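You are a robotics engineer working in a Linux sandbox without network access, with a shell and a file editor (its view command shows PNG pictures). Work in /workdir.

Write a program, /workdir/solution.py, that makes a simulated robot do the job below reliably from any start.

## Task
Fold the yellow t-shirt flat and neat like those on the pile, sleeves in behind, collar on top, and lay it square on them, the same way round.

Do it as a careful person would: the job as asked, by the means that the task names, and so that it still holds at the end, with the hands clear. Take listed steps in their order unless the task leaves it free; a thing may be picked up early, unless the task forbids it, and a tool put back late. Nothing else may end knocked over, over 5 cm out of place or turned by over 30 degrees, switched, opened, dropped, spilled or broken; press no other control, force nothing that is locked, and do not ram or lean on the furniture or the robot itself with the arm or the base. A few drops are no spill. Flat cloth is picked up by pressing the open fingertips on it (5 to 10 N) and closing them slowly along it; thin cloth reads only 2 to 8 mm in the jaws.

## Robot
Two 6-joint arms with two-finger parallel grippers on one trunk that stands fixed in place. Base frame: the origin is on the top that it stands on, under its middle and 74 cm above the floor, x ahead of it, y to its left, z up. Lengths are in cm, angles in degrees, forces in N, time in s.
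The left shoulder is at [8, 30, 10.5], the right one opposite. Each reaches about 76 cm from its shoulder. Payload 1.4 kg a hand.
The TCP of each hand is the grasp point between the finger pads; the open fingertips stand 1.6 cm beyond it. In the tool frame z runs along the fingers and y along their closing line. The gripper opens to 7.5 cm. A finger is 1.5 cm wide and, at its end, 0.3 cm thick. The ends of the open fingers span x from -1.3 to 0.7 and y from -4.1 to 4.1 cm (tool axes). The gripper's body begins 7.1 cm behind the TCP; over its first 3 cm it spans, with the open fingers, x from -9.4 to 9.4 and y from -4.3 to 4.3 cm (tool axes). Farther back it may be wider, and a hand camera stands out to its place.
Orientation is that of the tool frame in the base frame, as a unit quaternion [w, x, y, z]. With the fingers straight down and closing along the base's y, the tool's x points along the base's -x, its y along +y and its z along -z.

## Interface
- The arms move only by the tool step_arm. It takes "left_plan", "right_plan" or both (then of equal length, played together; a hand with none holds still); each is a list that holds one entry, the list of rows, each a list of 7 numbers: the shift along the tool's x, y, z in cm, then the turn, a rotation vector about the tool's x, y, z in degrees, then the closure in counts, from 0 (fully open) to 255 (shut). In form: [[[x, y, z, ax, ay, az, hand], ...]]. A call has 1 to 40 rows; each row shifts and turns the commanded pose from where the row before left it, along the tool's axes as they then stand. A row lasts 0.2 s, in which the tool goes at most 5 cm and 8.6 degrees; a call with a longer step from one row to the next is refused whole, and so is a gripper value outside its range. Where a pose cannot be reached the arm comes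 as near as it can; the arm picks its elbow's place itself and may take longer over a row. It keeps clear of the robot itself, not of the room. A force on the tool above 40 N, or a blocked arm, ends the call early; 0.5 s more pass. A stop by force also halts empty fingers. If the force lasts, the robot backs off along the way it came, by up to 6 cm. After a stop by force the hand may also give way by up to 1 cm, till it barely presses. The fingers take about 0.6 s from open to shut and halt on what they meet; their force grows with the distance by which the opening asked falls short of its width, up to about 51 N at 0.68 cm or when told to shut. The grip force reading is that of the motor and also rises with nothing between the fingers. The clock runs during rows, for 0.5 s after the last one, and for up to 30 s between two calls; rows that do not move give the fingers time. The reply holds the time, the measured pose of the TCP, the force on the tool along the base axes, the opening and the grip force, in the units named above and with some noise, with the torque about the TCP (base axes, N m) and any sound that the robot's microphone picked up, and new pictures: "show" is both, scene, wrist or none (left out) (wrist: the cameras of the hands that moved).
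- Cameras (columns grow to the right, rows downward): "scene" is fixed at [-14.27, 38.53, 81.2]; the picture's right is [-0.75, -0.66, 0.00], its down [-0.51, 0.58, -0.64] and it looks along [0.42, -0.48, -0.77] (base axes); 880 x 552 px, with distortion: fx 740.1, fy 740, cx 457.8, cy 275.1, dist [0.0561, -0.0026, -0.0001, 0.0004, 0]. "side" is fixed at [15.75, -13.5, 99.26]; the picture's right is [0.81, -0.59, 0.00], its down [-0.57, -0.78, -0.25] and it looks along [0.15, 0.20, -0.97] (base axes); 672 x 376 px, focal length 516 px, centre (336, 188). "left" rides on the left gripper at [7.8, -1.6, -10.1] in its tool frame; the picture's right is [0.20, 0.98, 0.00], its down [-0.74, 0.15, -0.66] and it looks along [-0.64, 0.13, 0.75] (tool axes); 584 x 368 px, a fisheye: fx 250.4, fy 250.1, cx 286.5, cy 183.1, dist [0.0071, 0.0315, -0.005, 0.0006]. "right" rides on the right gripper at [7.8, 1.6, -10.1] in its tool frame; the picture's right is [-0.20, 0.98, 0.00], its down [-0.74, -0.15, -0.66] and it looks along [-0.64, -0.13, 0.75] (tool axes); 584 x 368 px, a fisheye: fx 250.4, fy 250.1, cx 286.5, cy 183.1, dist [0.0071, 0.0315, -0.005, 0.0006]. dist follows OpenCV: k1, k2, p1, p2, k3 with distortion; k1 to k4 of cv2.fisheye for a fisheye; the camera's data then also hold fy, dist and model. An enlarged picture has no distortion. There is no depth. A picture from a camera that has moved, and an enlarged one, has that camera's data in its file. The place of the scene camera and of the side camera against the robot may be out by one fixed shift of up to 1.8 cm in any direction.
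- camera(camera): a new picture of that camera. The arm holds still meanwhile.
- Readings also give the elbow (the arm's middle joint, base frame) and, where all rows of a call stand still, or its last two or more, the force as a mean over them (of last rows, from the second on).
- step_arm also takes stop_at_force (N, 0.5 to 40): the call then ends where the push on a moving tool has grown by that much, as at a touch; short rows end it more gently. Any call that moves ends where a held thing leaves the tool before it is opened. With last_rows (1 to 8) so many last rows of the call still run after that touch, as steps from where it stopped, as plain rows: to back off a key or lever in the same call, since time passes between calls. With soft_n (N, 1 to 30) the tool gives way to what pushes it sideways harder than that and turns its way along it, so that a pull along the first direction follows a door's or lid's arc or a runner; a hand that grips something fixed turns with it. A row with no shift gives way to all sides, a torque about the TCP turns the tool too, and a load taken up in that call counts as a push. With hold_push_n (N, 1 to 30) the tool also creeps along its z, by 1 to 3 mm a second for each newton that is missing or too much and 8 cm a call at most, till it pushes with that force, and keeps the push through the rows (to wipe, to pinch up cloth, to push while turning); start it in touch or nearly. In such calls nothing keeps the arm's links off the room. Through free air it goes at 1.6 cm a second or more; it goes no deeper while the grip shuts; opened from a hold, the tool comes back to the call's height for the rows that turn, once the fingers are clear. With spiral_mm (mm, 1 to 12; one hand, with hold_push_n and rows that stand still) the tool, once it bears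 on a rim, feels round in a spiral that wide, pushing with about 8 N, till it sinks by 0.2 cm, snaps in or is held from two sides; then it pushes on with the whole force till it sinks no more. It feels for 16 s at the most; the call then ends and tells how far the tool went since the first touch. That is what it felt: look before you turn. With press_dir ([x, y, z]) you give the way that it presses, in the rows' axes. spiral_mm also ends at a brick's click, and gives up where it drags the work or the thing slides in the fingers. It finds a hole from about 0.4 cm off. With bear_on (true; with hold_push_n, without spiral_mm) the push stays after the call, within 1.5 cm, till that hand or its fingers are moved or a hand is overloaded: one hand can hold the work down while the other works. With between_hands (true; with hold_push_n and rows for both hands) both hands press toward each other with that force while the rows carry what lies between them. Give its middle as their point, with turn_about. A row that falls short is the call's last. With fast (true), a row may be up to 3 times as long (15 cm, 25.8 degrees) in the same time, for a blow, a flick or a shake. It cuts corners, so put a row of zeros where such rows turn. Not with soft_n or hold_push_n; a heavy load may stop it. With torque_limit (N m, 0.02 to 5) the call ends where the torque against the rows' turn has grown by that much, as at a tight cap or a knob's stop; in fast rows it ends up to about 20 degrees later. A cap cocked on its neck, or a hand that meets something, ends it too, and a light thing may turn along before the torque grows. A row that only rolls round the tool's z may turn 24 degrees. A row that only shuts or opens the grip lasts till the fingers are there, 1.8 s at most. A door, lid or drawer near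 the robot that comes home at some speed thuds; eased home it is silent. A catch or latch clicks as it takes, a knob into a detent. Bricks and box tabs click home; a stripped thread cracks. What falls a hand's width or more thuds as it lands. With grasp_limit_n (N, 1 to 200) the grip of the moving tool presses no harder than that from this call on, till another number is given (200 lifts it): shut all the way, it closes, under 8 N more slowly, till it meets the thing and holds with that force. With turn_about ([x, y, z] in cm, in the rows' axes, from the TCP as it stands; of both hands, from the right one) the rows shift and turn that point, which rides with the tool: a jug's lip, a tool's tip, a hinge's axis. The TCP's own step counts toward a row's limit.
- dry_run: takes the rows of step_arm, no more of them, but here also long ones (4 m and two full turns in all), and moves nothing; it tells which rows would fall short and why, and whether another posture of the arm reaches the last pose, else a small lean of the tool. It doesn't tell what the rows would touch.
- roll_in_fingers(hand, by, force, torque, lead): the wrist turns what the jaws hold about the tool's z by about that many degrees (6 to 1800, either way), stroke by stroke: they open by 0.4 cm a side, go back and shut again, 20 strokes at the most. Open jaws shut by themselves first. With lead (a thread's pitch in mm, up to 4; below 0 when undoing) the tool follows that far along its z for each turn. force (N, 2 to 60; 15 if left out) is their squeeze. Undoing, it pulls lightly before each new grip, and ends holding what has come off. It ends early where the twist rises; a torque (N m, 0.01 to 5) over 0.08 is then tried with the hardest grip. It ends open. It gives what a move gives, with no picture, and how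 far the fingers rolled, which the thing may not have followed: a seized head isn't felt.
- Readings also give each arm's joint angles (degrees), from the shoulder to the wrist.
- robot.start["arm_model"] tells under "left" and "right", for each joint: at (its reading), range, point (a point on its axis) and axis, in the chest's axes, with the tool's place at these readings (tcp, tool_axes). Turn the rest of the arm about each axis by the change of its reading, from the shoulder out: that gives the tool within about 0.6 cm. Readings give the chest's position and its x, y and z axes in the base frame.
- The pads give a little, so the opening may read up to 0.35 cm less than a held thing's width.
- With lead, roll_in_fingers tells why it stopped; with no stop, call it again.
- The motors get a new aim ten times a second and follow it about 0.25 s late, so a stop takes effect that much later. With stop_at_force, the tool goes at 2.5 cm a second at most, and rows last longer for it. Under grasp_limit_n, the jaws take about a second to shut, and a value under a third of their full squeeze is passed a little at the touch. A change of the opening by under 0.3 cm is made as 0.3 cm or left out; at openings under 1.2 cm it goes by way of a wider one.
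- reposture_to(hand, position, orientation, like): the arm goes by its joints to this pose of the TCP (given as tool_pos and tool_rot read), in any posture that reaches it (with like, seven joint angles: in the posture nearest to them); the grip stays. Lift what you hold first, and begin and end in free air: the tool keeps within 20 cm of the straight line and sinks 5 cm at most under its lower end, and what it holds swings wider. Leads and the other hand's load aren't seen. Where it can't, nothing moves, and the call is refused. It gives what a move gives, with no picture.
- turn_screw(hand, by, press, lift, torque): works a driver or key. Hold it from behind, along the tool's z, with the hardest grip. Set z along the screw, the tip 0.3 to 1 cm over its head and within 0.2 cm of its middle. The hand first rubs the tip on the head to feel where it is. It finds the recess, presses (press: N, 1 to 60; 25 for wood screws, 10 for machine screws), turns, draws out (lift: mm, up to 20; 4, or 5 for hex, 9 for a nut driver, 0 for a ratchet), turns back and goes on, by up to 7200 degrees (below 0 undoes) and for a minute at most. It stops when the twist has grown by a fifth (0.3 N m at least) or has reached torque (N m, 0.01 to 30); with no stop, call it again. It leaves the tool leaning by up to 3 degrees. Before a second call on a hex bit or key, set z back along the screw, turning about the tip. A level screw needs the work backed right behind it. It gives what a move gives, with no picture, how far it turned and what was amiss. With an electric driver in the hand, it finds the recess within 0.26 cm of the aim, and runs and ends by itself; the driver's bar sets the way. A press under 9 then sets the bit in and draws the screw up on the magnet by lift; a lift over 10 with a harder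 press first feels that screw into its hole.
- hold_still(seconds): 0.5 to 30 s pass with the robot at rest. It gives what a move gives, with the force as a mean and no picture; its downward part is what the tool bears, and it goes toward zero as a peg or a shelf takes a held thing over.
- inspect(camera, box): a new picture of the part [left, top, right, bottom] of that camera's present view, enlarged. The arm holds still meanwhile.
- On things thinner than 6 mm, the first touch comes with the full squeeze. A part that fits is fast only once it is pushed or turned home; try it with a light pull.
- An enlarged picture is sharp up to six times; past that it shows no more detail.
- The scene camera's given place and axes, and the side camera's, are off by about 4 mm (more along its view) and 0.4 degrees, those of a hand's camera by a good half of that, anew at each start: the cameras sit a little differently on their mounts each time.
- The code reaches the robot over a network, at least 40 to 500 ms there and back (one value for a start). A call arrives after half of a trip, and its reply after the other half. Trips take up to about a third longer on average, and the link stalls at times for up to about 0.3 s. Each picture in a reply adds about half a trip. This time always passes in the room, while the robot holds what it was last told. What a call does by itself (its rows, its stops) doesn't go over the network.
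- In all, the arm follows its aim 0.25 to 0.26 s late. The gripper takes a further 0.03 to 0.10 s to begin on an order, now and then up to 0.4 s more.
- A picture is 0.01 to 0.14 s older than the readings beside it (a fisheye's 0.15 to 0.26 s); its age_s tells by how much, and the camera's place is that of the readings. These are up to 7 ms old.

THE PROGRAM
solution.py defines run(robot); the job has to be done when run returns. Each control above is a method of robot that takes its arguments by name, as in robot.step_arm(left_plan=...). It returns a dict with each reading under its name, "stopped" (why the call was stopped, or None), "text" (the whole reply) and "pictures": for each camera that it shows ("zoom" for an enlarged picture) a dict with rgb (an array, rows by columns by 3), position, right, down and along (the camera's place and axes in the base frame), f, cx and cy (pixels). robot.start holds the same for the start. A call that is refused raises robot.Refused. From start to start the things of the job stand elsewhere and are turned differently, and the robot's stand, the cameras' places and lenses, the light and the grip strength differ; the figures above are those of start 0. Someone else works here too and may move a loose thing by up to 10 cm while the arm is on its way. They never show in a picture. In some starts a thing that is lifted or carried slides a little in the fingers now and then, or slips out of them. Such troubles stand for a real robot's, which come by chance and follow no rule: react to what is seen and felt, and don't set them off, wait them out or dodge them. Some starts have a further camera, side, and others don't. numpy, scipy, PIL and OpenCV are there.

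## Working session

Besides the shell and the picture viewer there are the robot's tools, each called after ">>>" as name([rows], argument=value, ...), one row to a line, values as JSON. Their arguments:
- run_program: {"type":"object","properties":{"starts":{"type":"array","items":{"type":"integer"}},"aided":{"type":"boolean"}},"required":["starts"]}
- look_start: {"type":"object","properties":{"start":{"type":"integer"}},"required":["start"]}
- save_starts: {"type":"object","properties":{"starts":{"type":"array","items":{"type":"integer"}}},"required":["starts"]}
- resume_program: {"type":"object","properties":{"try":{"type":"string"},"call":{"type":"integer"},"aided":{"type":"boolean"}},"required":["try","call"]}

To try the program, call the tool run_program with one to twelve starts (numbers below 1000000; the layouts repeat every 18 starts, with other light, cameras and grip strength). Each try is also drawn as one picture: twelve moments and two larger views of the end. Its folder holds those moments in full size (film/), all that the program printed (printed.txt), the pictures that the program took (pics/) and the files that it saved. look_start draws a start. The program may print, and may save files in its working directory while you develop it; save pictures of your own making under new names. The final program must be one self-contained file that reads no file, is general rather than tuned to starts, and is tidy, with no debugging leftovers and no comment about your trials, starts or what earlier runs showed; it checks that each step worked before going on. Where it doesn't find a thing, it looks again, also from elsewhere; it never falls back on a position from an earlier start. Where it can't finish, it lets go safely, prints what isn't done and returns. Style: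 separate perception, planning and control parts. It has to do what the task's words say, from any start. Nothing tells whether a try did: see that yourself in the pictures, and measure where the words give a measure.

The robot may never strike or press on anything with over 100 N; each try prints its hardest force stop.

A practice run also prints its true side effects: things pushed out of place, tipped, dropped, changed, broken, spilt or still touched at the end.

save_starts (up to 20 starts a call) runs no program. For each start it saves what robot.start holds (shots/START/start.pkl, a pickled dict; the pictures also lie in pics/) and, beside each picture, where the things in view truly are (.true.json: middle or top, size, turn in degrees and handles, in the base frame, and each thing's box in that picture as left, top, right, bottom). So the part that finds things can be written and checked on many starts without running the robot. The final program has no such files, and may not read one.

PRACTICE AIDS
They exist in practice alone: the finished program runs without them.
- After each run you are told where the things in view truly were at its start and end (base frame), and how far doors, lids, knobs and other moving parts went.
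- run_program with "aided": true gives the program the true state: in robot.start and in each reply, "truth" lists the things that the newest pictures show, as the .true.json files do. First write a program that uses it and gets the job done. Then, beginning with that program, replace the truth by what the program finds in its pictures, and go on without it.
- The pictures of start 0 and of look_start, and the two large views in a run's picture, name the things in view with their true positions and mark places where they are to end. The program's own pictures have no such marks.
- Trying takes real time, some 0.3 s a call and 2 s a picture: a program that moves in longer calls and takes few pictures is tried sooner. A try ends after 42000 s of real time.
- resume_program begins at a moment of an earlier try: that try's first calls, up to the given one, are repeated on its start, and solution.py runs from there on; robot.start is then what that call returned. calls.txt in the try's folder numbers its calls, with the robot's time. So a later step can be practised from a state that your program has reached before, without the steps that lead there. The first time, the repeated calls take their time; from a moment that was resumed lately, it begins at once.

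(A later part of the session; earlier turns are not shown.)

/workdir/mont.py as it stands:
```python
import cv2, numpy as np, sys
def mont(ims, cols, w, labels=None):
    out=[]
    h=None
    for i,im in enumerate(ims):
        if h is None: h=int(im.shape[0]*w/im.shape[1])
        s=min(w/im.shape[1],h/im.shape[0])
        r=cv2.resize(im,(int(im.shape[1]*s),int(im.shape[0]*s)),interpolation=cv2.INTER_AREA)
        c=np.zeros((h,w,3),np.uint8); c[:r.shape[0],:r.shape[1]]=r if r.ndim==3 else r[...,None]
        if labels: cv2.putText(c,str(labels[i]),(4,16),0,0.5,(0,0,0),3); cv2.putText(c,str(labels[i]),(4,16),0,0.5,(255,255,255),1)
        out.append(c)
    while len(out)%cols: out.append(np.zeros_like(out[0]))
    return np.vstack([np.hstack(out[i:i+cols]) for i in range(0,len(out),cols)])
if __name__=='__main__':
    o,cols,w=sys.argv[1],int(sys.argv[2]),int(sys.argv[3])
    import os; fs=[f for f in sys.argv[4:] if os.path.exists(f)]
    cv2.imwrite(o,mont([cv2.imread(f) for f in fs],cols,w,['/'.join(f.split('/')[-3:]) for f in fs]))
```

```bash
cd /workdir && cat src/c_plan.py
```

```text
# ======================================================================================
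# Planning
# ======================================================================================

ARM_SPACE_X = (-19.0, 54.5)
HOLD = 7.0  # A folded shirt is carried by a pinch this far from its collar end.


@dataclass(frozen=True)
class Aim:
    """A hand's goal: fingertip place, turn about the vertical, lean of the fingers toward x and y, and opening."""
    pos: np.ndarray
    yaw: float = 0.0
    lean: tuple = (0.0, 0.0)
    gap: float = 0.0

    @staticmethod
    def of(vector):
        return Aim(vector[:3], vector[3], tuple(vector[4:6]), vector[6])

    def vector(self):
        return np.r_[self.pos, self.yaw, self.lean, self.gap]

    def to(self, pos=None, **changes):
        return replace(self, pos=np.array(self.pos if pos is None else pos, float), **changes)

    def raised(self, by, **changes):
        return self.to(self.pos + by * UP, **changes)

    def carried(self, pivot, place, turn):
        """The shut hand, moved along with a point of the table plane to a new place and turned about it."""
        return Aim(place + at_height(turned(self.pos[:2] - pivot, turn), 0.0), self.yaw + turn, tuple(turned(self.lean, turn)))


@dataclass(frozen=True)
class Leg:
    """A stretch of motion to these aims; with swing it goes round the arms' feet instead of straight."""
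    aims: dict
    speed: float = 45.0
    seconds: float = 0.2
    swing: bool = False


@dataclass(frozen=True)
class Grasp:
    """A pinch on the cloth: its middle, the direction of the closing line, and the opening to begin with."""
    point: np.ndarray
    closing: float
    gap: float


def leaning(lean):
    lean = np.radians(lean)
    axis = np.stack([lean[..., 1], -lean[..., 0], 0 * lean[..., 0]], -1)
    return Rotation.from_rotvec(axis.reshape(-1, 3)).as_matrix().reshape(axis.shape + (3,))


def orient(chain, aims, tilts=np.arange(0.0, 150.0, 1.5)):
    """Tool orientations for aim vectors, tilted outward as far as the arm's reach demands; the tilt is inf if none will do."""
    wish = leaning(aims[:, 4:6]) @ Rotation.from_rotvec(aims[:, 3:4] * UP, degrees=True).as_matrix() @ FINGERS_DOWN
    rots = leaning(unit(aims[:, :2] - chain.foot)[:, None] * tilts[:, None]) @ wish[:, None]
    slack = chain.slack(aims[:, None, :3], rots)
    best, rows = np.argmax(np.minimum(slack, 4.0), axis=1), np.arange(len(aims))
    return rots[rows, best], np.where(slack[rows, best] > 1, tilts[best], np.inf)


def between(chain, start, end, shares, swing):
    """Aim vectors at these shares of the way, which runs straight or, with swing, round the arm's foot."""
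    aims = start + shares[:, None] * (end - start)
    if swing:
        ends = np.array([start[:2], end[:2]])
        radius = np.interp(shares, (0, 1), length(ends - chain.foot))
        aims[:, :2] = chain.foot + radius[:, None] * heading(np.interp(shares, (0, 1), chain.bearing(ends)))
    return aims


def off_the_foot(chain, place, radius):
    """The place, moved forward if need be to lie this far from the arm's foot."""
    least = chain.foot[0] + np.sqrt(max(radius ** 2 - (place[1] - chain.foot[1]) ** 2, 0))
    return np.array([max(place[0], least), place[1], place[2]])


class Site:
    """The table top, the part of it where the fingers can work, and the lane between its side edge and the pile."""

    def __init__(self, edges, pile=None):
        self.front, right, left = edges
        x, y = GRID[..., 0], GRID[..., 1]
        self.table = (x < self.front) & (y > right) & (y < left)
        self.taken = pile.outside(GRID) < 3.0 if pile else np.zeros_like(self.table)
        stand = (length(GRID[..., None, :] - POSTS[:, :2]) < POSTS[:, 3] + 6.5).any(-1)
        self.free = grown(self.table & ~stand & ~self.taken, -0.75)
        others = y[self.taken & (x > PLATE_X[1])]
        self.lane = np.max(np.r_[others[others < 0] + 3, right, -32]), np.min(np.r_[others[others > 0] - 3, left, 32])
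        self.far = min(self.front, 48.0)
        self.centre = np.array([self.far - 16, self.middle(46)])

    def middle(self, span):
        """The y nearest to straight ahead at which something this wide fits into the lane."""
        low, high = self.lane[0] + span / 2, self.lane[1] - span / 2
        return np.clip(0, low, high) if low < high else (low + high) / 2


class Postures:
    """Picks turns and leans of the hands that the arms can take without meeting the stand or each other."""

    def __init__(self, chains, site):
        self.chains, self.site = chains, site

    def _judge(self, hand, aims, tilts):
        """The cost of each aim vector (inf where it cannot be taken) and the arm's balls there."""
        chain = self.chains[hand]
        rots, tilt = orient(chain, aims, tilts)
        balls = chain.balls(aims[:, :3], rots)
        inside = (balls[..., 0] - chain.radii > ARM_SPACE_X[0]) & (balls[..., 0] + chain.radii < ARM_SPACE_X[1])
        ground = 0.5 + (PILE_HEIGHT + 0.5) * on_grid(self.site.taken, np.nan_to_num(balls))
        inside[:, FINGER_BALLS:] &= (balls[..., 2] - chain.radii > ground)[:, FINGER_BALLS:]
        room, roll = chain.clearance(balls), abs(aims[:, 3] - chain.bearing(aims))
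        cost = 0.3 * tilt + 6 * np.maximum(4 - room, 0) + 0.5 * np.maximum(roll - 95, 0)
        return np.where((room > 1.5) & (roll < 150) & inside.all(-1), cost, np.inf), balls

    def _gap(self, left, right):
        radii = self.chains["left"].radii
        return (length(left[..., :, None, :] - right[..., None, :, :]) - radii - radii[:, None]).min((-2, -1))

    def strain(self, hand, aims, exact=False):
        """The cost of the worst among these aims; with exact, no tilt for the sake of reach is allowed."""
        return self._judge(hand, np.array([aim.vector() for aim in aims]), np.arange(0.0, 1 if exact else 61, 3))[0].max()

    def splayed(self, aims):
        """The cost and the aims of two hands, leant toward each other just so far that their bodies keep clear."""
        extra = np.stack(np.meshgrid(*[np.arange(-12, 43, 6)] * 2), -1).reshape(-1, 2)
        line = unit(aims["left"].pos - aims["right"].pos)[:2]
        cost, rows, balls = 0.2 * abs(extra).sum(1), {}, []
        for hand, lean in zip(HANDS, extra.T):
            rows[hand] = np.tile(aims[hand].vector(), (len(extra), 1))
            rows[hand][:, 4:6] -= SIDE[hand] * lean[:, None] * line
            strain, shape = self._judge(hand, rows[hand], np.arange(0.0, 50, 3))
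            cost = cost + strain
            balls.append(shape)
        cost = np.where(self._gap(*balls) > 2.5, cost, np.inf)
        best = np.argmin(np.minimum(cost, 1e3 + abs(extra).sum(1)))
        return cost[best], {hand: Aim.of(rows[hand][best]) for hand in HANDS}

    def _ways(self, hand, start, end):
        """The best few ways by one stop between two aim vectors: their costs, stops, and the arm's balls along them."""
        chain, shares, stops, detours = self.chains[hand], np.arange(1, 7) / 6, [], []
        for travelled, rolled, wider in itertools.product((0.5, 0.15, 0.85), (0.5, 0.0, 1.0), (0, 5, -5, 10, -10)):
            stop = between(chain, start, end, np.array([travelled]), True)[0]
            stop[:2] += wider * unit(stop[:2] - chain.foot)
            stop[2] = max(stop[2], min(max(start[2], end[2]), 13.0))
            stop[3:6] = start[3:6] + rolled * (end - start)[3:6]
            stops.append(stop)
            detours.append(abs(wider) + 10 * abs(travelled - 0.5) + 10 * abs(rolled - 0.5))
        aims = np.array([[between(chain, start, stop, shares, True), between(chain, stop, end, shares, True)] for stop in stops])
        strain, balls = self._judge(hand, aims.reshape(-1, len(start)), np.arange(0.0, 120, 6))
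        cost = np.minimum(strain, 150).reshape(len(stops), -1).sum(1) / 3 + detours
        order = np.argsort(cost)[:14]
        return cost[order], np.array(stops)[order], balls.reshape(len(stops), -1, *balls.shape[1:])[order]

    def route(self, starts, ends):
        """Two legs through free air from the aims of both hands to the new aims of one or both."""
        costs, stops, balls = zip(*(self._ways(hand, starts[hand].vector(), ends.get(hand, starts[hand]).vector()) for hand in HANDS))
        crowding = np.nan_to_num(np.maximum(2.5 - self._gap(balls[0][:, None], balls[1]), 0)).sum(-1)
        picks = np.unravel_index(np.argmin(costs[0][:, None] + costs[1] + 20 * crowding), crowding.shape)
        middle = {hand: Aim.of(rows[i]) for hand, rows, i in zip(HANDS, stops, picks) if hand in ends}
        return [Leg(middle, 60, swing=True), Leg(ends, 60, swing=True)]

    def _shortlist(self, hand, aims, cost, tilts):
        strain, balls = self._judge(hand, aims, tilts)
        cost = cost + strain
        order = np.argsort(cost)[:min(150, np.isfinite(cost).sum())]
        return aims[order], cost[order], balls[order]

    def _cheapest(self, options):
        """The total cost and the aims of the best options that keep clear of each other; (inf, None) if there are none."""
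        if any(len(cost) == 0 for _, cost, _ in options.values()):
            return np.inf, None
        picks = dict.fromkeys(options, 0)
        if len(options) == 2:
            (_, left_cost, left), (_, right_cost, right) = (options[hand] for hand in HANDS)
            best = np.inf
            for i in range(len(left)):
                if left_cost[i] + right_cost[0] >= best:
                    break
                clear = np.flatnonzero(self._gap(left[i], right) > 2.2)
                if len(clear) and left_cost[i] + right_cost[clear[0]] < best:
                    best, picks = left_cost[i] + right_cost[clear[0]], {"left": i, "right": clear[0]}
            if best == np.inf:
                return np.inf, None
        return (sum(options[hand][1][i] for hand, i in picks.items()),
                {hand: Aim.of(options[hand][0][i]) for hand, i in picks.items()})

    def for_pinch(self, grasps, turn=0.0, twist_cost=1.0):
        """Aims with both fingertips level on the table, leaving the wrists room to turn the cloth afterwards."""
        options = {}
        for hand, grasp in grasps.items():
            twist, lean = (a.ravel() for a in np.meshgrid(np.arange(-180, 180, 10), np.arange(-45, 61, 7.5)))
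            bearing = self.chains[hand].bearing(grasp.point)
            yaw = bearing + wrapped(grasp.closing - 90 + twist - bearing)
            aims = np.tile(Aim(at_height(grasp.point, 0.0), gap=grasp.gap).vector(), (len(yaw), 1))
            aims[:, 3], aims[:, 4:6] = yaw, heading(yaw) * lean[:, None]
            tips = [grasp.point + side * (grasp.gap / 2 + 0.3) * heading(yaw + 90) for side in (1, -1)]
            cost = twist_cost * abs(wrapped(twist, 180)) + 0.5 * abs(lean) + sum(60 * ~on_grid(self.site.table, tip) for tip in tips)
            cost = np.where(on_grid(self.site.taken, tips).any(0), np.inf, cost)
            cost = cost + 0.1 * abs(yaw + turn + 20 * SIDE[hand])
            options[hand] = self._shortlist(hand, aims, cost, np.zeros(1))
        return self._cheapest(options)

    def share(self, grasps):
        """Gives one or two grasps to the hands that take them best. Returns their aims, or None."""
        results = []
        for hands in (HANDS, HANDS[::-1]):
            given = dict(zip(hands, grasps))
            turn = wrapped(90 - angle_of(given["left"].point - given["right"].point)) if len(given) == 2 else 0.0
            cost, aims = self.for_pinch(given, turn) if abs(turn) < 115 else (np.inf, None)
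            results.append((cost + 0.5 * abs(turn) - 0.3 * sum(SIDE[h] * g.point[1] for h, g in given.items()), aims))
        return min(results, key=lambda result: result[0])[1]

    def near(self, wishes):
        """The free aims nearest to these; a place too near the stand is moved forward."""
        for forward in range(0, 12, 2):
            options = {}
            for hand, wish in wishes.items():
                change = np.stack(np.meshgrid(np.arange(-135, 136, 15), [-30, -15, 0, 15, 30], [-30, -15, 0, 15, 30]), -1).reshape(-1, 3)
                aims = np.tile(wish.vector(), (len(change), 1))
                aims[:, :3] = off_the_foot(self.chains[hand], wish.pos, 14.0) + [forward, 0, 0]
                aims[:, 3:6] += change
                cost = abs(change[:, 0]) + 1.2 * length(change[:, 1:])
                options[hand] = self._shortlist(hand, aims, cost, np.arange(0.0, 150.0, 6.0))
            aims = self._cheapest(options)[1]
            if aims:
                return aims
        return wishes


def edge_grasp(point, inward, depth):
    """A pinch across the rim, with the inner finger this far on the cloth."""
    gap = min(depth + 2.0, FULL_GAP)
    return Grasp(point + (depth - gap / 2) * inward, angle_of(inward), gap)


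def usable_corners(outline, site):
    index, angle, inward = outline.corners()
    index = index[on_grid(site.free, outline.rim[index] + 1.5 * inward[index])]
    return outline.rim[index], inward[index], angle[index]


def corner_grasps(outline, site, released, depth, rng):
    """Choices of one or two pinches on an unrecognised shirt, best first, given where the hands last let go of it.

    What hung lowest lies farthest from there, and is a true corner of the shirt."""
    points, inward, angle = usable_corners(outline, site)
    merit = rng.normal(0, 0.5, len(points)) - 0.04 * angle
    picks = []
    if len(points) and len(released) == 2:
        height = abs((points - released[0]) @ turned(unit(released[0] - released[1]), 90))
        apex = np.argmax(height + merit)
        ends = [np.argmax(merit - length(points - place)) for place in released]
        ends.sort(key=lambda i: rng.normal(0, 2) - length(points[i] - points[apex]))
        picks = [[apex, end] for end in ends if height[apex] > 9 and length(points[apex] - points[end]) > 22]
        merit += height
    elif len(points) and len(released) == 1:
        far = np.argmax(length(points - released[0]) + merit)
        near = np.argmax(length(points - points[far]) + merit)
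        picks = [[far, near]] if length(points[far] - points[near]) > 38 else []
        merit += length(points - released[0])
    else:
        merit += 0.3 * np.minimum(points[:, 0], 24)
        depth += 1.0
    choices = [[edge_grasp(points[i], inward[i], depth) for i in pick] for pick in picks + list(np.argsort(-merit)[:, None])]
    cells = GRID[grown(outline.mask, -1.5) & site.free]
    if len(cells):
        choices.append([Grasp(cells[np.argmin(length(cells - site.centre))], 90.0, FULL_GAP)])
    return choices


def fold_line(side):
    """The shoulder end and the hem end of a side fold, in the pattern."""
    return np.array([[2.9, side * 10.0], [SHIRT_LENGTH, side * 10.0]])


def open_fold_line(outline, match, site):
    """Both ends of a side fold's line on the table, if the shirt lies open around them; else None."""
    best, line = 0.0, None
    for side in (1, -1):
        landmarks = np.array([NECK, HEM]) * [1, side]
        shifts = [local_shift(outline, match, length(OPEN.points - mark) < 8, 1.6) for mark in landmarks]
        ends = match.place(fold_line(side) + shifts)
        gaps, nearest = cKDTree(outline.rim).query(ends)
        ends = outline.rim[nearest]
        fits = [match.fit[length(OPEN.points - mark) < 8].mean() for mark in landmarks]
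        merit = min(fits) + match.fit[side * OPEN.points[:, 1] > FOLDED_WIDTH / 2].mean()
        if min(fits) > 0.45 and gaps.max() < 1.0 and merit > 1.2 and ends[:, 0].mean() > best and on_grid(site.free, ends).all():
            best, line = ends[:, 0].mean(), ends
    return line


def line_grasps(ends):
    """Pinches that gather the cloth into a ridge along the line between two rim points."""
    along = unit(ends[1] - ends[0])
    return [Grasp(end + way * 1.6 * along, angle_of(along) + 90, 4.2) for end, way in zip(ends, (1, -1))]


def side_grasps(outline, match, site, depth):
    """Choices of pinches at the top and the bottom of one side of a recognised shirt, best first."""
    places, inward = match.place(OPEN.points), -turned(OPEN.normals, match.angle)
    seam = OPEN.points[:, 0] < SHIRT_LENGTH - 0.1
    lying = (ndimage.uniform_filter1d(match.fit, 3, mode="wrap") > 0.55) & seam & (abs(OPEN.points[:, 1]) > NECK[1])
    points, inward, local = places[lying], inward[lying], OPEN.points[lying]
    doubt = np.zeros(len(points))
    tips, tip_inward, _ = usable_corners(outline, site)
    if len(tips):
        gap, nearest = OPEN.tree.query(match.local(tips))
        points, inward = np.r_[points, tips], np.r_[inward, tip_inward]
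        local, doubt = np.r_[local, OPEN.points[nearest]], np.r_[doubt, np.where(gap < 5, gap, np.inf)]
    doubt += np.where(on_grid(site.free, points + inward), 0.4 * np.maximum(24 - points[:, 0], 0), np.inf)
    choices = []
    for side in (1, -1) if len(points) else ():
        wanted = np.array([fold_line(side)[0], [SHIRT_LENGTH - 1.5, side * HEM[1]]])
        cost = length(local - wanted[:, None]) + doubt
        top, bottom = cost.argmin(1)
        if cost[0, top] < 23 and cost[1, bottom] < 14:
            choices.append((cost[0, top] + cost[1, bottom], [edge_grasp(points[i], inward[i], depth) for i in (top, bottom)]))
    return [grasps for _, grasps in sorted(choices, key=lambda choice: choice[0])]


def across_collar(chain, slab, quarter, x, z, slant=0.0, gap=0.0):
    """An aim over a folded shirt's middle line, x from its collar end, that closes along that line and slants toward its fold."""
    bearing = chain.bearing(slab.place([HOLD, 0]))
    yaw = bearing + wrapped(slab.angle + quarter - bearing)
    return Aim(at_height(slab.place([x, 0]), z), yaw, tuple(slant * heading(slab.angle)), gap)


@dataclass
class Transfer:
    """How one hand takes the folded shirt by its collar end, and lays it down elsewhere."""
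    hand: str
    quarter: float
    cost: float
    taking: list
    lifting: list
    laying: list
    leaving: list


def transfer_by(postures, hand, quarter, packet, pile):
    chain, hang = postures.chains[hand], packet.length - HOLD
    goal = replace(packet, origin=pile.place([(pile.length - packet.length) / 2, 0]), angle=pile.angle)

    def on_goal(x, up, slant, gap=0.0):
        options = [across_collar(chain, goal, quarter, x, PILE_HEIGHT + up, slant + change, gap) for change in range(-30, 31, 10)]
        costs = [postures.strain(hand, [aim], exact=up < 3) + 0.4 * abs(change) for aim, change in zip(options, range(-30, 31, 10))]
        return min(costs), options[np.argmin(costs)]

    taking = [across_collar(chain, packet, quarter, *stop) for stop in ((HOLD - FULL_GAP / 2, 0.4, 6, FULL_GAP), (HOLD, 0.5, 6))]
    lifting = [across_collar(chain, packet, quarter, *stop) for stop in ((HOLD + 3, 10, 6), (HOLD + 9, hang - 1), (HOLD + hang - 2, hang + 7))]
    arc = [(packet.length - 1 - (hang - 1) * np.sin(np.radians(turn)), 1.2 + (hang - 2) * np.cos(np.radians(turn)), turn / 4)
           for turn in (0, 25, 50, 70, 90)]
    costs, aims = zip(*(on_goal(*stop) for stop in [(packet.length - 1, hang + 3, 0), *arc, (HOLD - 3, 2.8, 10, 6), (HOLD - 3, 8, 5, 6)]))
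    cost = postures.strain(hand, taking, exact=True) + postures.strain(hand, lifting) + np.mean(costs)
    return Transfer(hand, quarter, cost, taking, lifting, aims[:-2], aims[-2:])


def plan_transfer(postures, packet, pile, ways=tuple(itertools.product(HANDS, (90, -90)))):
    """The best transfer of the packet onto the pile, or None."""
    plans = [transfer_by(postures, hand, quarter, packet, pile) for hand, quarter in ways]
    return min((plan for plan in plans if plan.cost < np.inf), key=lambda plan: plan.cost, default=None)


def halving_courses(postures, site, strip, crease, pile):
    """Ways to lift a strip by its crease and lay it down doubled where a hand can take it on: (cost, stops), best first."""
    middle, found = strip.place([crease, 0]), []
    ways = [(hand, quarter) for hand, quarter in itertools.product(HANDS, (90, -90))
            if postures.strain(hand, [across_collar(postures.chains[hand], pile, quarter, HOLD, PILE_HEIGHT)], exact=True) < np.inf]
    for turn, dx, dy in itertools.product(range(-60, 61, 15), range(-12, 10, 3), range(-12, 13, 6)):
        top, ahead = middle + [dx, dy], heading(strip.angle + turn)
        packet = Slab(top + 4.5 * ahead, strip.angle + turn, crease + 1, strip.width)
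        corners = packet.place([[-5, 0], [0, packet.width / 2], [0, -packet.width / 2], [crease, packet.width / 2], [crease, -packet.width / 2]])
        if not on_grid(site.free, corners).all():
            continue
        onward = min((postures.strain(hand, [across_collar(postures.chains[hand], packet, quarter + error, x, 0.4, 6)
                                             for error in (-8, 8) for x in (0, HOLD + 3)], exact=True) for hand, quarter in ways), default=np.inf)
        stops = [(middle + moved * (top - middle), z, share * turn) for z, share, moved in ((8, 0, 0), (14, 0.1, 0), (20, 0.5, 0.15), (22.5, 0.8, 0.6))]
        stops += [(top + run * ahead, z, turn) for run, z in ((0, 23), (3, 19.5), (9, 15), (15, 10), (19.5, 6), (22.5, 2))]
        found.append((min(onward, 500) + 0.15 * abs(turn) + 0.7 * np.hypot(dx, dy), stops))
    return sorted(found, key=lambda course: course[0])


def plan_halving(postures, site, strip, pile):
    """Pinches on the strip's middle line, and the hands' course that lays it down with the collar half on top; or None."""
    crease = strip.length / 2 - 0.3
    middle = strip.place([crease, 0])
    grasps = [Grasp(strip.place([crease, side * (strip.width / 2 - 3.5)]), strip.angle, 6.0) for side in (1, -1)]
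    pinches = [postures.for_pinch(dict(zip(hands, grasps)), twist_cost=3.0) for hands in (HANDS, HANDS[::-1])]
    best, plan = np.inf, None
    for (extra, stops), (cost, aims) in itertools.product(halving_courses(postures, site, strip, crease, pile)[:60], pinches):
        cost, path = cost + extra, []
        for place, z, turn in stops:
            if cost >= best:
                break
            strain, stop = postures.splayed({hand: aim.carried(middle, at_height(place, z), turn) for hand, aim in aims.items()})
            cost, path = cost + 0.2 * strain, path + [stop]
        if cost < best:
            best, plan = cost, (aims, path)
    return plan
```

```bash
cd /workdir && cat src/d_control.py; cat build.py; cat sh2.sh; cat ed.py
```

```text
# ======================================================================================
# Control
# ======================================================================================

ROW_SECONDS = 0.2


class Interrupted(Exception):
    """A motion ended early or a grip failed; the step has to be planned anew."""


class FellShort(Interrupted):
    """An arm could not follow its rows all the way."""


class Unfinished(Exception):
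    """The job cannot be finished."""


class Arms:
    """Turns legs into rows for step_arm and keeps track of what was commanded."""

    def __init__(self, robot):
        self.robot, self.reading = robot, robot.start
        chest = np.array(robot.start["chest position"])
        self.chains = {hand: Chain(hand, robot.start["arm_model"][hand], chest) for hand in HANDS}
        self.sent, self.aim = {}, {}
        for hand in HANDS:
            self._adopt(hand, self.width(hand) if self.width(hand) > 2.5 else 0.0)

    def rot(self, hand):
        return matrix_of(self.reading[hand + "_tool_rot"])

    def tip(self, hand):
        return self.reading[hand + "_tool_pos"] + self.rot(hand) @ TIP_IN_TOOL

    def width(self, hand):
        return self.reading[hand + "_width"]

    def holds(self, hand):
        return self.aim[hand].gap == 0 and 0.08 < self.width(hand) < 3.5

    def balls(self):
        return np.concatenate([np.c_[chain.balls(self.tip(hand), self.rot(hand)), chain.radii]
                               for hand, chain in self.chains.items()])

    def _adopt(self, hand, gap):
        """Takes the measured pose as the commanded one, as the robot does after a stop."""
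        rot = self.rot(hand)
        lean = unit(rot[:2, 2]) * np.degrees(np.arccos(np.clip(-rot[2, 2], -1, 1)))
        bearing = self.chains[hand].bearing(self.tip(hand))
        yaw = bearing + wrapped(angle_of((leaning(lean).T @ rot @ FINGERS_DOWN)[:2, 0]) - bearing)
        self.sent[hand] = np.array(self.reading[hand + "_tool_pos"]), rot
        self.aim[hand] = Aim(self.tip(hand), yaw, tuple(lean), gap)

    def _between(self, hand, leg, shares):
        return between(self.chains[hand], self.aim[hand].vector(), leg.aims.get(hand, self.aim[hand]).vector(), shares, leg.swing)

    def _row(self, hand, aim, rot):
        pos, before = self.sent[hand]
        spin = Rotation.from_matrix(before.T @ rot).as_rotvec(degrees=True)
        spin *= min(1.0, 25.0 / max(length(spin), 1e-9))
        rot = before @ Rotation.from_rotvec(spin, degrees=True).as_matrix()
        self.sent[hand] = aim[:3] - rot @ TIP_IN_TOOL, rot
        shift = before.T @ (self.sent[hand][0] - pos)
        return [round(float(v), 4) for v in (*shift, *spin)] + [int(np.clip(round(255 * (1 - aim[6] / FULL_GAP)), 0, 255))]

    def _rows(self, leg, hands):
        probe = np.linspace(0, 1, 17)
        rows_needed = np.full(len(probe) - 1, leg.seconds / ROW_SECONDS / (len(probe) - 1))
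        for hand in hands:
            aims = self._between(hand, leg, probe)
            rots = Rotation.from_matrix(orient(self.chains[hand], aims)[0])
            spin = np.degrees((rots[:-1].inv() * rots[1:]).magnitude()) / 20
            travel = length(np.diff(aims[:, :3], axis=0)) / (leg.speed * ROW_SECONDS)
            rows_needed = np.maximum(rows_needed, np.maximum(spin, travel))
        total = np.r_[0, np.cumsum(rows_needed)]
        shares = np.interp(np.linspace(0, total[-1], int(np.ceil(total[-1] - 1e-6)) + 1)[1:], total, probe)
        rows = {}
        for hand in hands:
            aims = self._between(hand, leg, shares)
            rows[hand] = [self._row(hand, aim, rot) for aim, rot in zip(aims, orient(self.chains[hand], aims)[0])]
            self.aim[hand] = leg.aims.get(hand, self.aim[hand])
        return rows

    def move(self, *legs):
        hands = [hand for hand in HANDS if any(hand in leg.aims for leg in legs)]
        parts = [self._rows(leg, hands) for leg in legs]
        rows = {hand: [row for part in parts for row in part[hand]] for hand in hands}
        for first in range(0, len(rows[hands[0]]), 40):
            plans = {hand + "_plan": [rows[hand][first:first + 40]] for hand in hands}
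            steps = np.array(list(plans.values()))
            fast = bool(length(steps[..., :3]).max() > 4.95 or length(steps[..., 3:6]).max() > 8.5)
            t0, s0 = time.time(), self.reading["time"]  # dev
            self.reading = self.robot.step_arm(fast=fast, **plans)
            log(f"t={self.reading['time']} rows {steps.shape[2]} sim {self.reading['time']-s0:.1f} real {time.time()-t0:.0f}", self.reading["stopped"] or "", *[l for l in self.reading["text"].split("\n") if not l.startswith(("left_", "right_", "chest", "time")) and "joints allow" not in l])  # dev
            for h in hands: log("   ", h, "aim", self.aim[h].vector(), "err", self.tip(h) - self.aim[h].pos, "w", self.width(h), "F", self.reading[h + "_wrist_force"])  # dev
            log_truth(self.reading)  # dev
            if self.reading["stopped"] or "out of reach" in self.reading["text"]:
                for hand in hands:
                    self._adopt(hand, self.width(hand) if self.width(hand) > 2.5 else 0.0)
                raise Interrupted(self.reading["stopped"]) if self.reading["stopped"] else FellShort("a pose was out of reach")


class Eyes:
    """The fixed cameras, the steepest first."""

    def __init__(self, robot, arms):
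        self.robot, self.arms = robot, arms
        views = {name: View(picture) for name, picture in robot.start["pictures"].items() if name not in HANDS}
        self.shifts = {name: camera_shift(views[name]) for name in sorted(views, key=lambda name: views[name].axes[2, 2])}
        self.first = PlanView([View(robot.start["pictures"][name], shift) for name, shift in self.shifts.items()], arms.balls(), 0.0)

    def view(self, camera):
        reply = self.robot.camera(camera=camera)
        log_truth(reply); log_picture(camera, reply)  # dev
        return View(reply["pictures"][camera], self.shifts.get(camera, 0.0))

    def plan(self, z=0.4):
        return PlanView([self.view(camera) for camera in self.shifts], self.arms.balls(), z)


class Job:
    def __init__(self, robot):
        self.arms = Arms(robot)
        self.eyes = Eyes(robot, self.arms)
        self.rng = np.random.default_rng(0)
        self.released, self.misses = [], 0
        self.edges = self.site = self.sighting = self.pile = None
        self.postures = Postures(self.arms.chains, Site(find_table(self.eyes.first)))

    def travel(self, aims, before=(), after=()):
        """Takes the hands through free air to the aims, with other legs before and after; tries again where they fall short."""
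        for attempt in range(3):
            starts = dict(self.arms.aim)
            for leg in before:
                starts.update(leg.aims)
            try:
                return self.arms.move(*before, *self.postures.route(starts, aims), *after)
            except FellShort:
                before = ()
        raise Interrupted("a hand does not get where it should")

    def rest(self, hands=HANDS, before=()):
        self.travel({hand: Aim(np.array([31.0, SIDE[hand] * 42.0, 14.0]), SIDE[hand] * -10.0, gap=4.5) for hand in hands}, before)

    def look_down(self, place, z, along=None, height=15.0):
        """The plan view at height z from the nearer hand's camera over a place, with the picture's long side along this direction."""
        hand = "left" if place[1] > 0 else "right"
        bearing = self.arms.chains[hand].bearing(place)
        yaw = bearing + (90 if along is None else wrapped(along - bearing))
        aims = self.postures.near({hand: Aim(at_height(place - 3 * heading(yaw), z + height), yaw, tuple(-15 * heading(yaw)), FULL_GAP)})
        self.travel(aims, after=[Leg(aims)])
        return PlanView([self.eyes.view(hand)], [], z)

    def locate_pile(self, guess, quarter=90):
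        """Finds the pile with a hand's camera, starting from a rough placing of it, if there is one."""
        sweep = [self.arms.chains[hand].foot + 28 * heading(SIDE[hand] * bearing) for bearing in (65, 20, 105, -25) for hand in HANDS]
        tries = 0
        while guess or sweep:
            place = guess.place(FOLDED.middle) if guess else sweep.pop(0)
            aligned = guess and guess.fit.mean() > 0.55
            plan = self.look_down(place, PILE_RIM_HEIGHT, guess.angle + quarter if aligned else None, 11.0 if aligned else 16.0)
            found = find_pile(plan)
            if found: keep_pile(plan, found)  # dev
            if found and found.fit.mean() > 0.6 and length(found.place(FOLDED.middle) - place) < 5:
                return found
            guess, tries = (found, tries + 1) if tries < 3 else (None, 0)
        raise Unfinished("the pile was not found")

    def survey(self):
        self.rest()
        views = [self.eyes.view(camera) for camera in self.eyes.shifts]
        self.edges = find_table(PlanView(views, self.arms.balls(), 0.0))
        plan = PlanView(views, self.arms.balls(), PILE_RIM_HEIGHT)
        if not find_pile(plan):
            plan = PlanView([self.eyes.view(hand) for hand in HANDS], [], PILE_RIM_HEIGHT)
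        self.note_pile(self.locate_pile(find_pile(plan)))
        self.rest()
        log("site", self.site.front, self.site.lane, self.pile)  # dev

    def note_pile(self, match):
        self.sighting, self.pile = match, Slab(match.origin, match.angle)
        self.site = Site(self.edges, self.pile)
        self.postures = Postures(self.arms.chains, self.site)

    def check_grip(self, hands):
        if not all(self.arms.holds(hand) for hand in hands):
            raise Interrupted("a hand holds no cloth")

    def approach(self, aims, clear):
        """Brings the open hands just above the aims."""
        high = {hand: aim.raised(clear) for hand, aim in aims.items()}
        self.travel(self.postures.splayed(high)[1] if len(high) == 2 else high,
                    after=[Leg({hand: aim.raised(2.5) for hand, aim in aims.items()}, 25)])

    def pressed(self, aims, **changes):
        """Aims so far under the surface that the soft arms press on it with a few newtons."""
        reach = {hand: length(aim.pos[:2] - self.arms.chains[hand].foot) for hand, aim in aims.items()}
        return {hand: aim.raised(-min(0.35 + (reach[hand] / 35) ** 2, 2.0), **changes) for hand, aim in aims.items()}

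    def pinch(self, aims, clear=7.0):
        """Presses the open fingertips on the cloth, closes them along it and lifts it a little."""
        self.approach(aims, clear)
        shut = self.pressed(aims, gap=0.0)
        self.arms.move(Leg(self.pressed(aims), seconds=0.4), Leg(self.pressed(aims)), Leg(shut), Leg(shut),
                       Leg({hand: aim.raised(3.0, gap=0.0) for hand, aim in aims.items()}, seconds=0.4))
        self.check_grip(aims)

    def let_go(self, hands, drift=(0.0, 0.0)):
        """Opens the hands, drifting off the cloth, and takes them out of view."""
        drift = at_height(drift, 0.6)
        self.released = [self.arms.aim[hand].pos[:2] for hand in hands]

        def shifted(by):
            return {hand: self.arms.aim[hand].to(self.arms.aim[hand].pos + by, gap=3.5) for hand in hands}

        self.rest(hands, [Leg(shifted(drift), seconds=0.4), Leg(shifted(2 * drift + UP)), Leg(shifted(2 * drift + 6 * UP), 30)])

    def drag_out(self, aims):
        """Lets the shirt hang from one hand and lays it down at full length."""
        self.pinch(aims, 12.0)
        (hand,) = aims
        side, chain = SIDE[hand], self.arms.chains[hand]

        def at(y, z):
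            place = np.array([self.site.centre[0] - 3, y, z])
            return {hand: Aim(place, chain.bearing(place))}

        start, end = np.clip([-side * 19, side * 23], self.site.lane[0] + 2, self.site.lane[1] - 2)
        self.arms.move(Leg(at(0.5 * aims[hand].pos[1], 35)), Leg(at(start, 57)), Leg(at(start, 50)), Leg(at(start, 57)),
                       Leg(at(end - side * 8, 18), 35), Leg(at(end, 3), 35))
        self.check_grip(aims)
        self.let_go(aims)

    def abreast(self, x, z, lead=0.0):
        """Both hands at this x and z, holding the stretched line across the table; with lead the left one is so much ahead."""
        middle, offset = np.array([x, self.site.middle(self.span + 3), z]), np.array([lead, self.span, 0]) / 2
        return self.postures.near({hand: Aim(middle + SIDE[hand] * offset, self.yaws[hand]) for hand in HANDS})

    def stretch(self, aims, x, z, taut):
        """Takes the shirt in both hands, lifts it and, unless it lay taut between them, moves them apart until it pulls."""
        self.pinch(aims)
        line = aims["left"].pos - aims["right"].pos
        self.yaws = {hand: aim.yaw + wrapped(90 - angle_of(line)) for hand, aim in aims.items()}
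        legs = [Leg(self.postures.near({hand: aim.to(aim.pos + 12 * UP - SIDE[hand] * unit(line), gap=0.0) for hand, aim in aims.items()}))]
        self.span = length(line) - 2
        legs.append(Leg(self.abreast(x, z)))
        while True:
            self.span += 5
            self.arms.move(*legs, Leg(self.abreast(x, z)))
            self.check_grip(HANDS)
            reached, legs = self.arms.tip("left")[1] - self.arms.tip("right")[1], []
            if self.span - reached > 3 or self.span > 54:
                self.span = reached - 0.3 * (self.span - reached)
                break
            if taut:
                break

    def spread(self, aims, taut=False):
        self.stretch(aims, 33.0, 41.0, taut)
        far = self.site.far
        shake = [Leg(self.abreast(33, 33)), Leg(self.abreast(33, 42))]
        self.arms.move(*shake, *shake, Leg(self.abreast(far + 1, 40), 35), Leg(self.abreast(far - 9, 20), 30),
                       Leg(self.abreast(far - 24, 5), 30), Leg(self.abreast(far - 29, 1.5), 25))
        self.check_grip(HANDS)
        self.let_go(HANDS)

    def fold_sides(self, aims, direction):
        """Folds both sides under, by laying the hanging shirt down toward the robot and doubling back."""
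        self.stretch(aims, 35.0, 41.0, True)
        at, lead = self.abreast, -2.0 * np.sign(direction)
        shake = [Leg(at(35, 34)), Leg(at(35, 41))]
        self.arms.move(*shake, *shake, Leg(at(42, 38), 25), Leg(at(24, 21), 22), Leg(at(20, 16), 15), Leg(at(20, 16)),
                       Leg(at(28, 12.5), 15), Leg(at(34, 5.5, lead / 2), 15), Leg(at(38.6, 1.5, lead), 12))
        self.check_grip(HANDS)
        self.let_go(HANDS, (1.0, 0.0))

    def fold_in_half(self, strip):
        """Lifts the strip by its middle line and lays it down with the collar half on top. Returns the packet's direction."""
        plan = plan_halving(self.postures, self.site, strip, self.pile)
        if plan is None:
            raise Interrupted("the strip's middle is out of reach")
        aims, path = plan
        log("halving", [(*np.rint((p["left"].pos + p["right"].pos) / 2).astype(int).tolist(), *(int(length(np.array(a.lean))) for a in p.values())) for p in [aims] + path])  # dev
        self.pinch(aims)
        self.arms.move(*(Leg(stop, 20) for stop in path))
        self.check_grip(HANDS)
        ahead = unit((path[-1]["left"].pos - path[-2]["left"].pos)[:2])
        self.let_go(HANDS, 2.0 * ahead)
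        return angle_of(ahead)

    def transfer(self, packet):
        """Carries the packet by its collar end, and lays it on the pile, folded end first."""
        plan = plan_transfer(self.postures, packet, self.pile)
        if plan:
            self.note_pile(self.locate_pile(self.sighting, plan.quarter))
            plan = plan_transfer(self.postures, packet, self.pile)
        if plan is None:
            raise Interrupted("the folded shirt cannot be carried from where it lies")
        hand = plan.hand
        log("transfer", hand, plan.quarter, plan.cost)  # dev
        opened, shut = ({hand: aim} for aim in plan.taking)
        self.approach({hand: opened[hand].raised(2.0)}, 7.0)
        keep_hand(self, hand, packet, 1.6, "hover")  # dev
        self.arms.move(Leg(self.pressed(opened), seconds=0.6), Leg(self.pressed(opened)), Leg(self.pressed(shut), seconds=0.8),
                       Leg(self.pressed(shut)), Leg({hand: shut[hand].raised(2.5)}, seconds=0.4))
        self.eyes.view(hand)  # dev
        self.check_grip([hand])
        route = self.postures.route({**self.arms.aim, hand: plan.lifting[-1]}, {hand: plan.laying[0]})
        self.arms.move(*(Leg({hand: aim}, 14) for aim in plan.lifting), *(replace(leg, speed=20, seconds=1.8) for leg in route))
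        self.eyes.view(hand)  # dev
        self.check_grip([hand])
        self.arms.move(*(Leg({hand: aim}, 12) for aim in plan.laying[1:]))
        self.eyes.view(hand)  # dev
        self.check_grip([hand])
        self.arms.move(*(Leg({hand: aim}, seconds=0.6) for aim in plan.leaving))
        after_laying(self, plan, packet)  # dev

    def put_down(self):
        """After a mishap: lays whatever is held in the middle of the table and clears the hands."""
        for _ in range(3):
            try:
                held = [hand for hand in HANDS if self.arms.holds(hand) and self.arms.tip(hand)[2] > 7]
                idle = [hand for hand in HANDS if hand not in held]
                if idle:
                    self.let_go(idle)
                if held:
                    aims = {hand: Aim(at_height(self.site.centre + [-2, SIDE[hand] * 14], 4.0), SIDE[hand] * -20.0) for hand in held}
                    self.arms.move(Leg(aims, 30))
                    self.let_go(held)
                return bool(held)
            except Interrupted:
                continue

    def open_up(self, plan, outline):
        """One step toward a shirt that lies open; once it does, folds its sides and returns the strip's direction."""
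        matches = match_pattern(OPEN, outline)
        match, depth = matches[0], min(3.0 + self.misses, 5.0)
        known = match.score > 28 and match.score > max([m.score for m in matches[1:]], default=0) + 2.5
        line = open_fold_line(outline, match, self.site) if known else None
        aims = line is not None and self.postures.share(line_grasps(line))
        note = f"{[round(float(m.score)) for m in matches[:3]]} A{area_of(outline.mask):.0f} P{area_of(outline.printed):.0f} t{self.arms.reading['time']:.0f}"  # dev
        if aims:
            keep(plan, outline, match, line_grasps(line), "fold " + note)  # dev
            across = (aims["left"].pos - aims["right"].pos)[:2]
            flap_ahead = (line[0] - match.place(OPEN.middle)) @ turned(across, -90) > 0
            if flap_ahead and area_of(outline.printed & (length(match.local(GRID) - PRINT) < 9)) > 2.5:
                direction = 90.0 * np.sign(across @ heading(match.angle))
                self.fold_sides(aims, direction)
                return direction
            if self.arms.reading["time"] > CAP + 10: raise Enough  # dev
            return self.spread(aims, taut=True)
        choices = side_grasps(outline, match, self.site, depth) if known else []
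        for grasps in choices + corner_grasps(outline, self.site, self.released, depth, self.rng):
            aims = self.postures.share(grasps)
            if aims:
                keep(plan, outline, match, grasps, ("side " if any(grasps is c for c in choices) else "corner ") + note)  # dev
                if self.arms.reading["time"] > CAP: raise Enough  # dev
                return self.spread(aims) if len(aims) == 2 else self.drag_out(aims)

    def work(self):
        self.survey()
        stage, direction = "loose", None
        for step in range(20):
            plan = self.eyes.plan({"loose": 0.4, "strip": 1.0, "packet": 1.6}[stage])
            outline = find_shirt(plan, self.site.table)
            if outline is None:
                return
            released = self.released
            try:
                if stage == "loose":
                    direction = self.open_up(plan, outline)
                    stage = "loose" if direction is None else "strip"
                else:
                    slab = fit_slab(outline, direction)
                    keep(plan, outline, slab=slab, text=stage)  # dev
                    if slab.fill < 0.78 or slab.overhang > 3.5 or abs(slab.width - FOLDED_WIDTH) > 5 or self.misses > 2:
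                        stage = "loose"
                    elif stage == "strip":
                        stage, direction = "packet", self.fold_in_half(slab)
                    else:
                        return self.transfer(slab)
                self.misses = 0
            except Interrupted as trouble:
                log("TROUBLE", trouble)  # dev
                self.misses += 1
                if not self.put_down():
                    self.released = released


def run(robot):
    cv2.setNumThreads(1)
    log_truth(robot.start)  # dev
    try: Job(robot).work()  # dev
    except Enough: pass  # dev
import glob,sys
src=''.join(open(f).read()+'\n' for f in sorted(glob.glob('/workdir/src/[a-d]_*.py')))
if 'final' in sys.argv:
    src=''.join(l for l in src.splitlines(True) if not l.rstrip().endswith('# dev')).rstrip()+'\n'
else:
    src+=open('/workdir/src/dev.py').read()
    for a in sys.argv[1:]: src+=open(a).read()
open('/workdir/solution.py','w').write(src)
# sh2.sh cols w RUN... : slab lines and one montage of several resumed tries
c=$1; w=$2; shift 2; f=""
for r in "$@"; do d=$(ls -d runs/${r}_*); echo "-- $r"; grep -E "slab|TROUBLE|stopped|reach|NOTE" $d/log.txt | tail -n +2 | sed -E 's/ +/ /g' | cut -c1-170; grep "truth \[" $d/log.txt | tail -1; f="$f $(ls $d/pics/*.png | tail -n +6 | grep -E "${CAM:-left|right}") $(ls $d/s??.jpg | tail -n +2)"; done
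python mont.py tmp/a.jpg $c $w $f
def ed(f,*pairs):
    f='/workdir/src/'+{'a':'a_model.py','b':'b_percept.py','c':'c_plan.py','d':'d_control.py'}.get(f,f); s=open(f).read()
    for a,b in zip(pairs[::2],pairs[1::2]):
        assert s.count(a)==1,(s.count(a),a); s=s.replace(a,b)
    open(f,'w').write(s)
```

>>> resume_program(try="010_start26", call=52, aided=true)

```text
start 26: the program crashed; ended at 125 s after 14 calls; force stops 0; side effects: child tee is still touched; picture: runs/022_start26/film.png
truly, at the start (base frame, cm): yellow t-shirt middle [21.7, 1.7, 3.6], its own corners (two of the hem, then the upper outer ends) [[22.6, 2.3, 2.4], [22.3, 3.1, 0.1], [18.5, -1.9, 0.1], [22.9, 11.9, 0.1]], the middle of its top edge [15.6, 5.2, 0.5], 18% lying open; folded teal t-shirt middle [29.6, 50.5, 3.1], turned 111.0 degrees; folded red t-shirt middle [29.4, 51.2, 1.0], turned 108.0 degrees
truly, at the end (base frame, cm): yellow t-shirt middle [30.5, -3.3, 0.7], its own corners (two of the hem, then the upper outer ends) [[25.0, 19.8, 0.4], [42.8, 15.8, 0.2], [46.9, -13.4, 0.8], [31.6, -12.8, 1.5]], the middle of its top edge [26.3, -22.6, 0.2], 75% lying open; folded teal t-shirt middle [29.6, 50.5, 3.1], turned 111.0 degrees; folded red t-shirt middle [29.4, 51.2, 1.0], turned 108.0 degrees
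Traceback (most recent call last):
  File "solution.py", line 1521, in run
    flip_side(job, *see_open(job, "first"))
    ~~~~~~~~~^^^^^^^^^^^^^^^^^^^^^^^^^^^^^^
  File "solution.py", line 1513, in flip_side
    job.pinch(aims)
    ~~~~~~~~~^^^^^^
  File "solution.py", line 1146, in pinch
    self.check_grip(aims)
    ~~~~~~~~~~~~~~~^^^^^^
  File "solution.py", line 1127, in check_grip
    raise Interrupted("a hand holds no cloth")
<run_path>.Interrupted: a hand holds no cloth
```

```bash
cd /workdir && cat runs/022_start26/log.txt | cut -c1-260 | tail -40; cat runs/022_start26/calls.txt | tail -16 | cut -c1-120; ls runs/022_start26 runs/022_start26/pics; python mont.py tmp/a.jpg 2 600 runs/022_start26/s0*.jpg
```

```text
start keys ['stopped', 'text', 'time', 'left_tool_pos', 'left_tool_rot', 'left_wrist_force', 'left_torque', 'left_width', 'left_grasp_force', 'left_joint angles', 'left_elbow', 'right_tool_pos', 'right_tool_rot', 'right_wrist_force', 'right_torque', 'right_wid
      truth pile [29.6, 50.5, 3.1] 111.0
      truth [[44.5, 16.4, 1.3], [21.3, 21.2, 1.1], [31.2, -11.3, 0.5], [48.8, -17.0, 0.4]] neck [23.0, -22.9, 0.2] open 0.75 top 2.8
      picture 1 side t=None
      picture 2 scene t=None
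== s01 open []
t=97.8 rows 7 sim 3.7 real 1 
    left aim [ 37.9  15.9   2.5 -95.5  -0.   -0.    4.2] err [-0.7  0.2  0.7] w 4.25 F [-0.9, 0.2, 0.4]
    right aim [ 34.4 -20.8   2.5  84.5   0.    0.    4.2] err [-0.8 -0.1  0.4] w 4.22 F [-0.1, 0.1, 0.8]
t=105.4 rows 7 sim 7.6 real 52 
    left aim [ 37.9  15.9   3.  -95.5  -0.   -0.    0. ] err [-0.3  0.2 -1. ] w 0.24 F [0.1, -0.7, -1.4]
    right aim [ 34.4 -20.8   3.   84.5   0.    0.    0. ] err [-0.2 -0.2 -0.7] w 0.29 F [0.0, 0.8, -1.1]
      truth [[42.6, 17.7, 0.6], [23.7, 20.6, 1.2], [32.4, -11.5, 0.6], [47.0, -18.1, 0.6]] neck [25.3, -23.5, 0.4] open 0.71 top 3.8
t=107.5 rows 7 sim 2.1 real 14 
    left aim [ 33.   19.9  41.  -90.    0.    0.    0. ] err [-0.3 -0.5 -0. ] w 0.24 F [-0.5, -1.3, 2.2]
    right aim [ 33.  -19.9  41.   90.    0.    0.    0. ] err [ 0.1  0.9 -0.1] w 0.29 F [-0.2, 0.7, 0.0]
      truth [[34.0, 19.1, 33.6], [31.9, 14.3, 16.0], [27.7, -11.4, 7.8], [36.9, -14.2, 28.6]] neck [32.3, -22.2, 30.8] open 0.21 top 41.5
t=112.8 rows 23 sim 5.3 real 31 
    left aim [ 17.5  19.9   1.5 -90.    0.    0.    0. ] err [ 0.3 -0.8  0.2] w 0.22 F [2.1, -2.8, 0.4]
    right aim [ 17.5 -19.9   1.5  90.    0.    0.    0. ] err [0.4 0.8 0.1] w 0.26 F [1.9, 2.6, 0.5]
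      truth [[23.6, 19.7, 0.6], [40.7, 15.6, 0.2], [48.0, -11.7, 0.2], [29.9, -13.1, 2.4]] neck [25.0, -23.4, 0.4] open 0.73 top 3.7
t=115.2 rows 8 sim 2.4 real 8 
    left aim [ 31.   42.   14.  -10.    0.    0.    4.5] err [0.1 0.4 0. ] w 4.53 F [-3.7, -0.4, -1.7]
    right aim [ 31.  -42.   14.   10.    0.    0.    4.5] err [ 0.2 -0.2 -0. ] w 4.53 F [-2.9, 0.6, -2.2]
      truth [[23.9, 19.8, 0.4], [40.9, 15.7, 0.2], [47.8, -11.8, 0.3], [30.5, -12.8, 1.6]] neck [24.8, -22.7, 0.2] open 0.75 top 3.3
      picture 3 side t=None
      picture 4 scene t=None
== s02 first []
NOTE [array([ 44.9,  14.2,   0. , -98. ,  -0. ,  -0. ,   4.2]), array([ 41.3, -15.3,   0. ,  82. ,   0. ,   0. ,   4.2])] {'left': np.float64(11.000000000000007), 'right': np.float64(12.000000000000007)}
t=117.9 rows 7 sim 2.7 real 1 
    left aim [ 44.9  14.2   2.5 -98.   -0.   -0.    4.2] err [-0.7 -0.   0.9] w 4.22 F [-0.5, -0.4, 0.5]
    right aim [ 41.3 -15.3   2.5  82.    0.    0.    4.2] err [-0.6  0.2  0.8] w 4.25 F [-0.7, 0.8, 0.1]
t=124.9 rows 7 sim 7.0 real 42 
    left aim [ 44.9  14.2   3.  -98.   -0.   -0.    0. ] err [-0.  -0.1 -0.4] w 0.0 F [-1.1, 0.9, -0.4]
    right aim [ 41.3 -15.3   3.   82.    0.    0.    0. ] err [-0.   0.3 -0.8] w 0.31 F [-0.5, 0.8, -1.2]
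      truth [[25.0, 19.8, 0.4], [42.8, 15.8, 0.2], [47.0, -13.3, 0.8], [31.6, -12.8, 1.5]] neck [26.3, -22.6, 0.2] open 0.75 top 3.3
51 91.3 s step_arm
52 94.1 s step_arm
53 94.2 s camera
54 94.4 s camera
55 94.7 s camera
56 95.2 s camera
57 95.4 s camera
58 97.8 s step_arm
59 105.4 s step_arm
60 107.5 s step_arm
61 112.8 s step_arm
62 115.2 s step_arm
63 115.3 s camera
64 115.5 s camera
65 117.9 s step_arm
66 124.9 s step_arm
runs/022_start26:
calls.txt
film
film.png
log.txt
pics
printed.txt
s01.jpg
s01.npz
s02.jpg
s02.npz
solution.py

runs/022_start26/pics:
068_side.json
068_side.png
069_scene.json
069_scene.png
070_left.json
070_left.png
071_side.json
071_side.png
072_scene.json
072_scene.png
080_side.json
080_side.png
081_scene.json
081_scene.png
```

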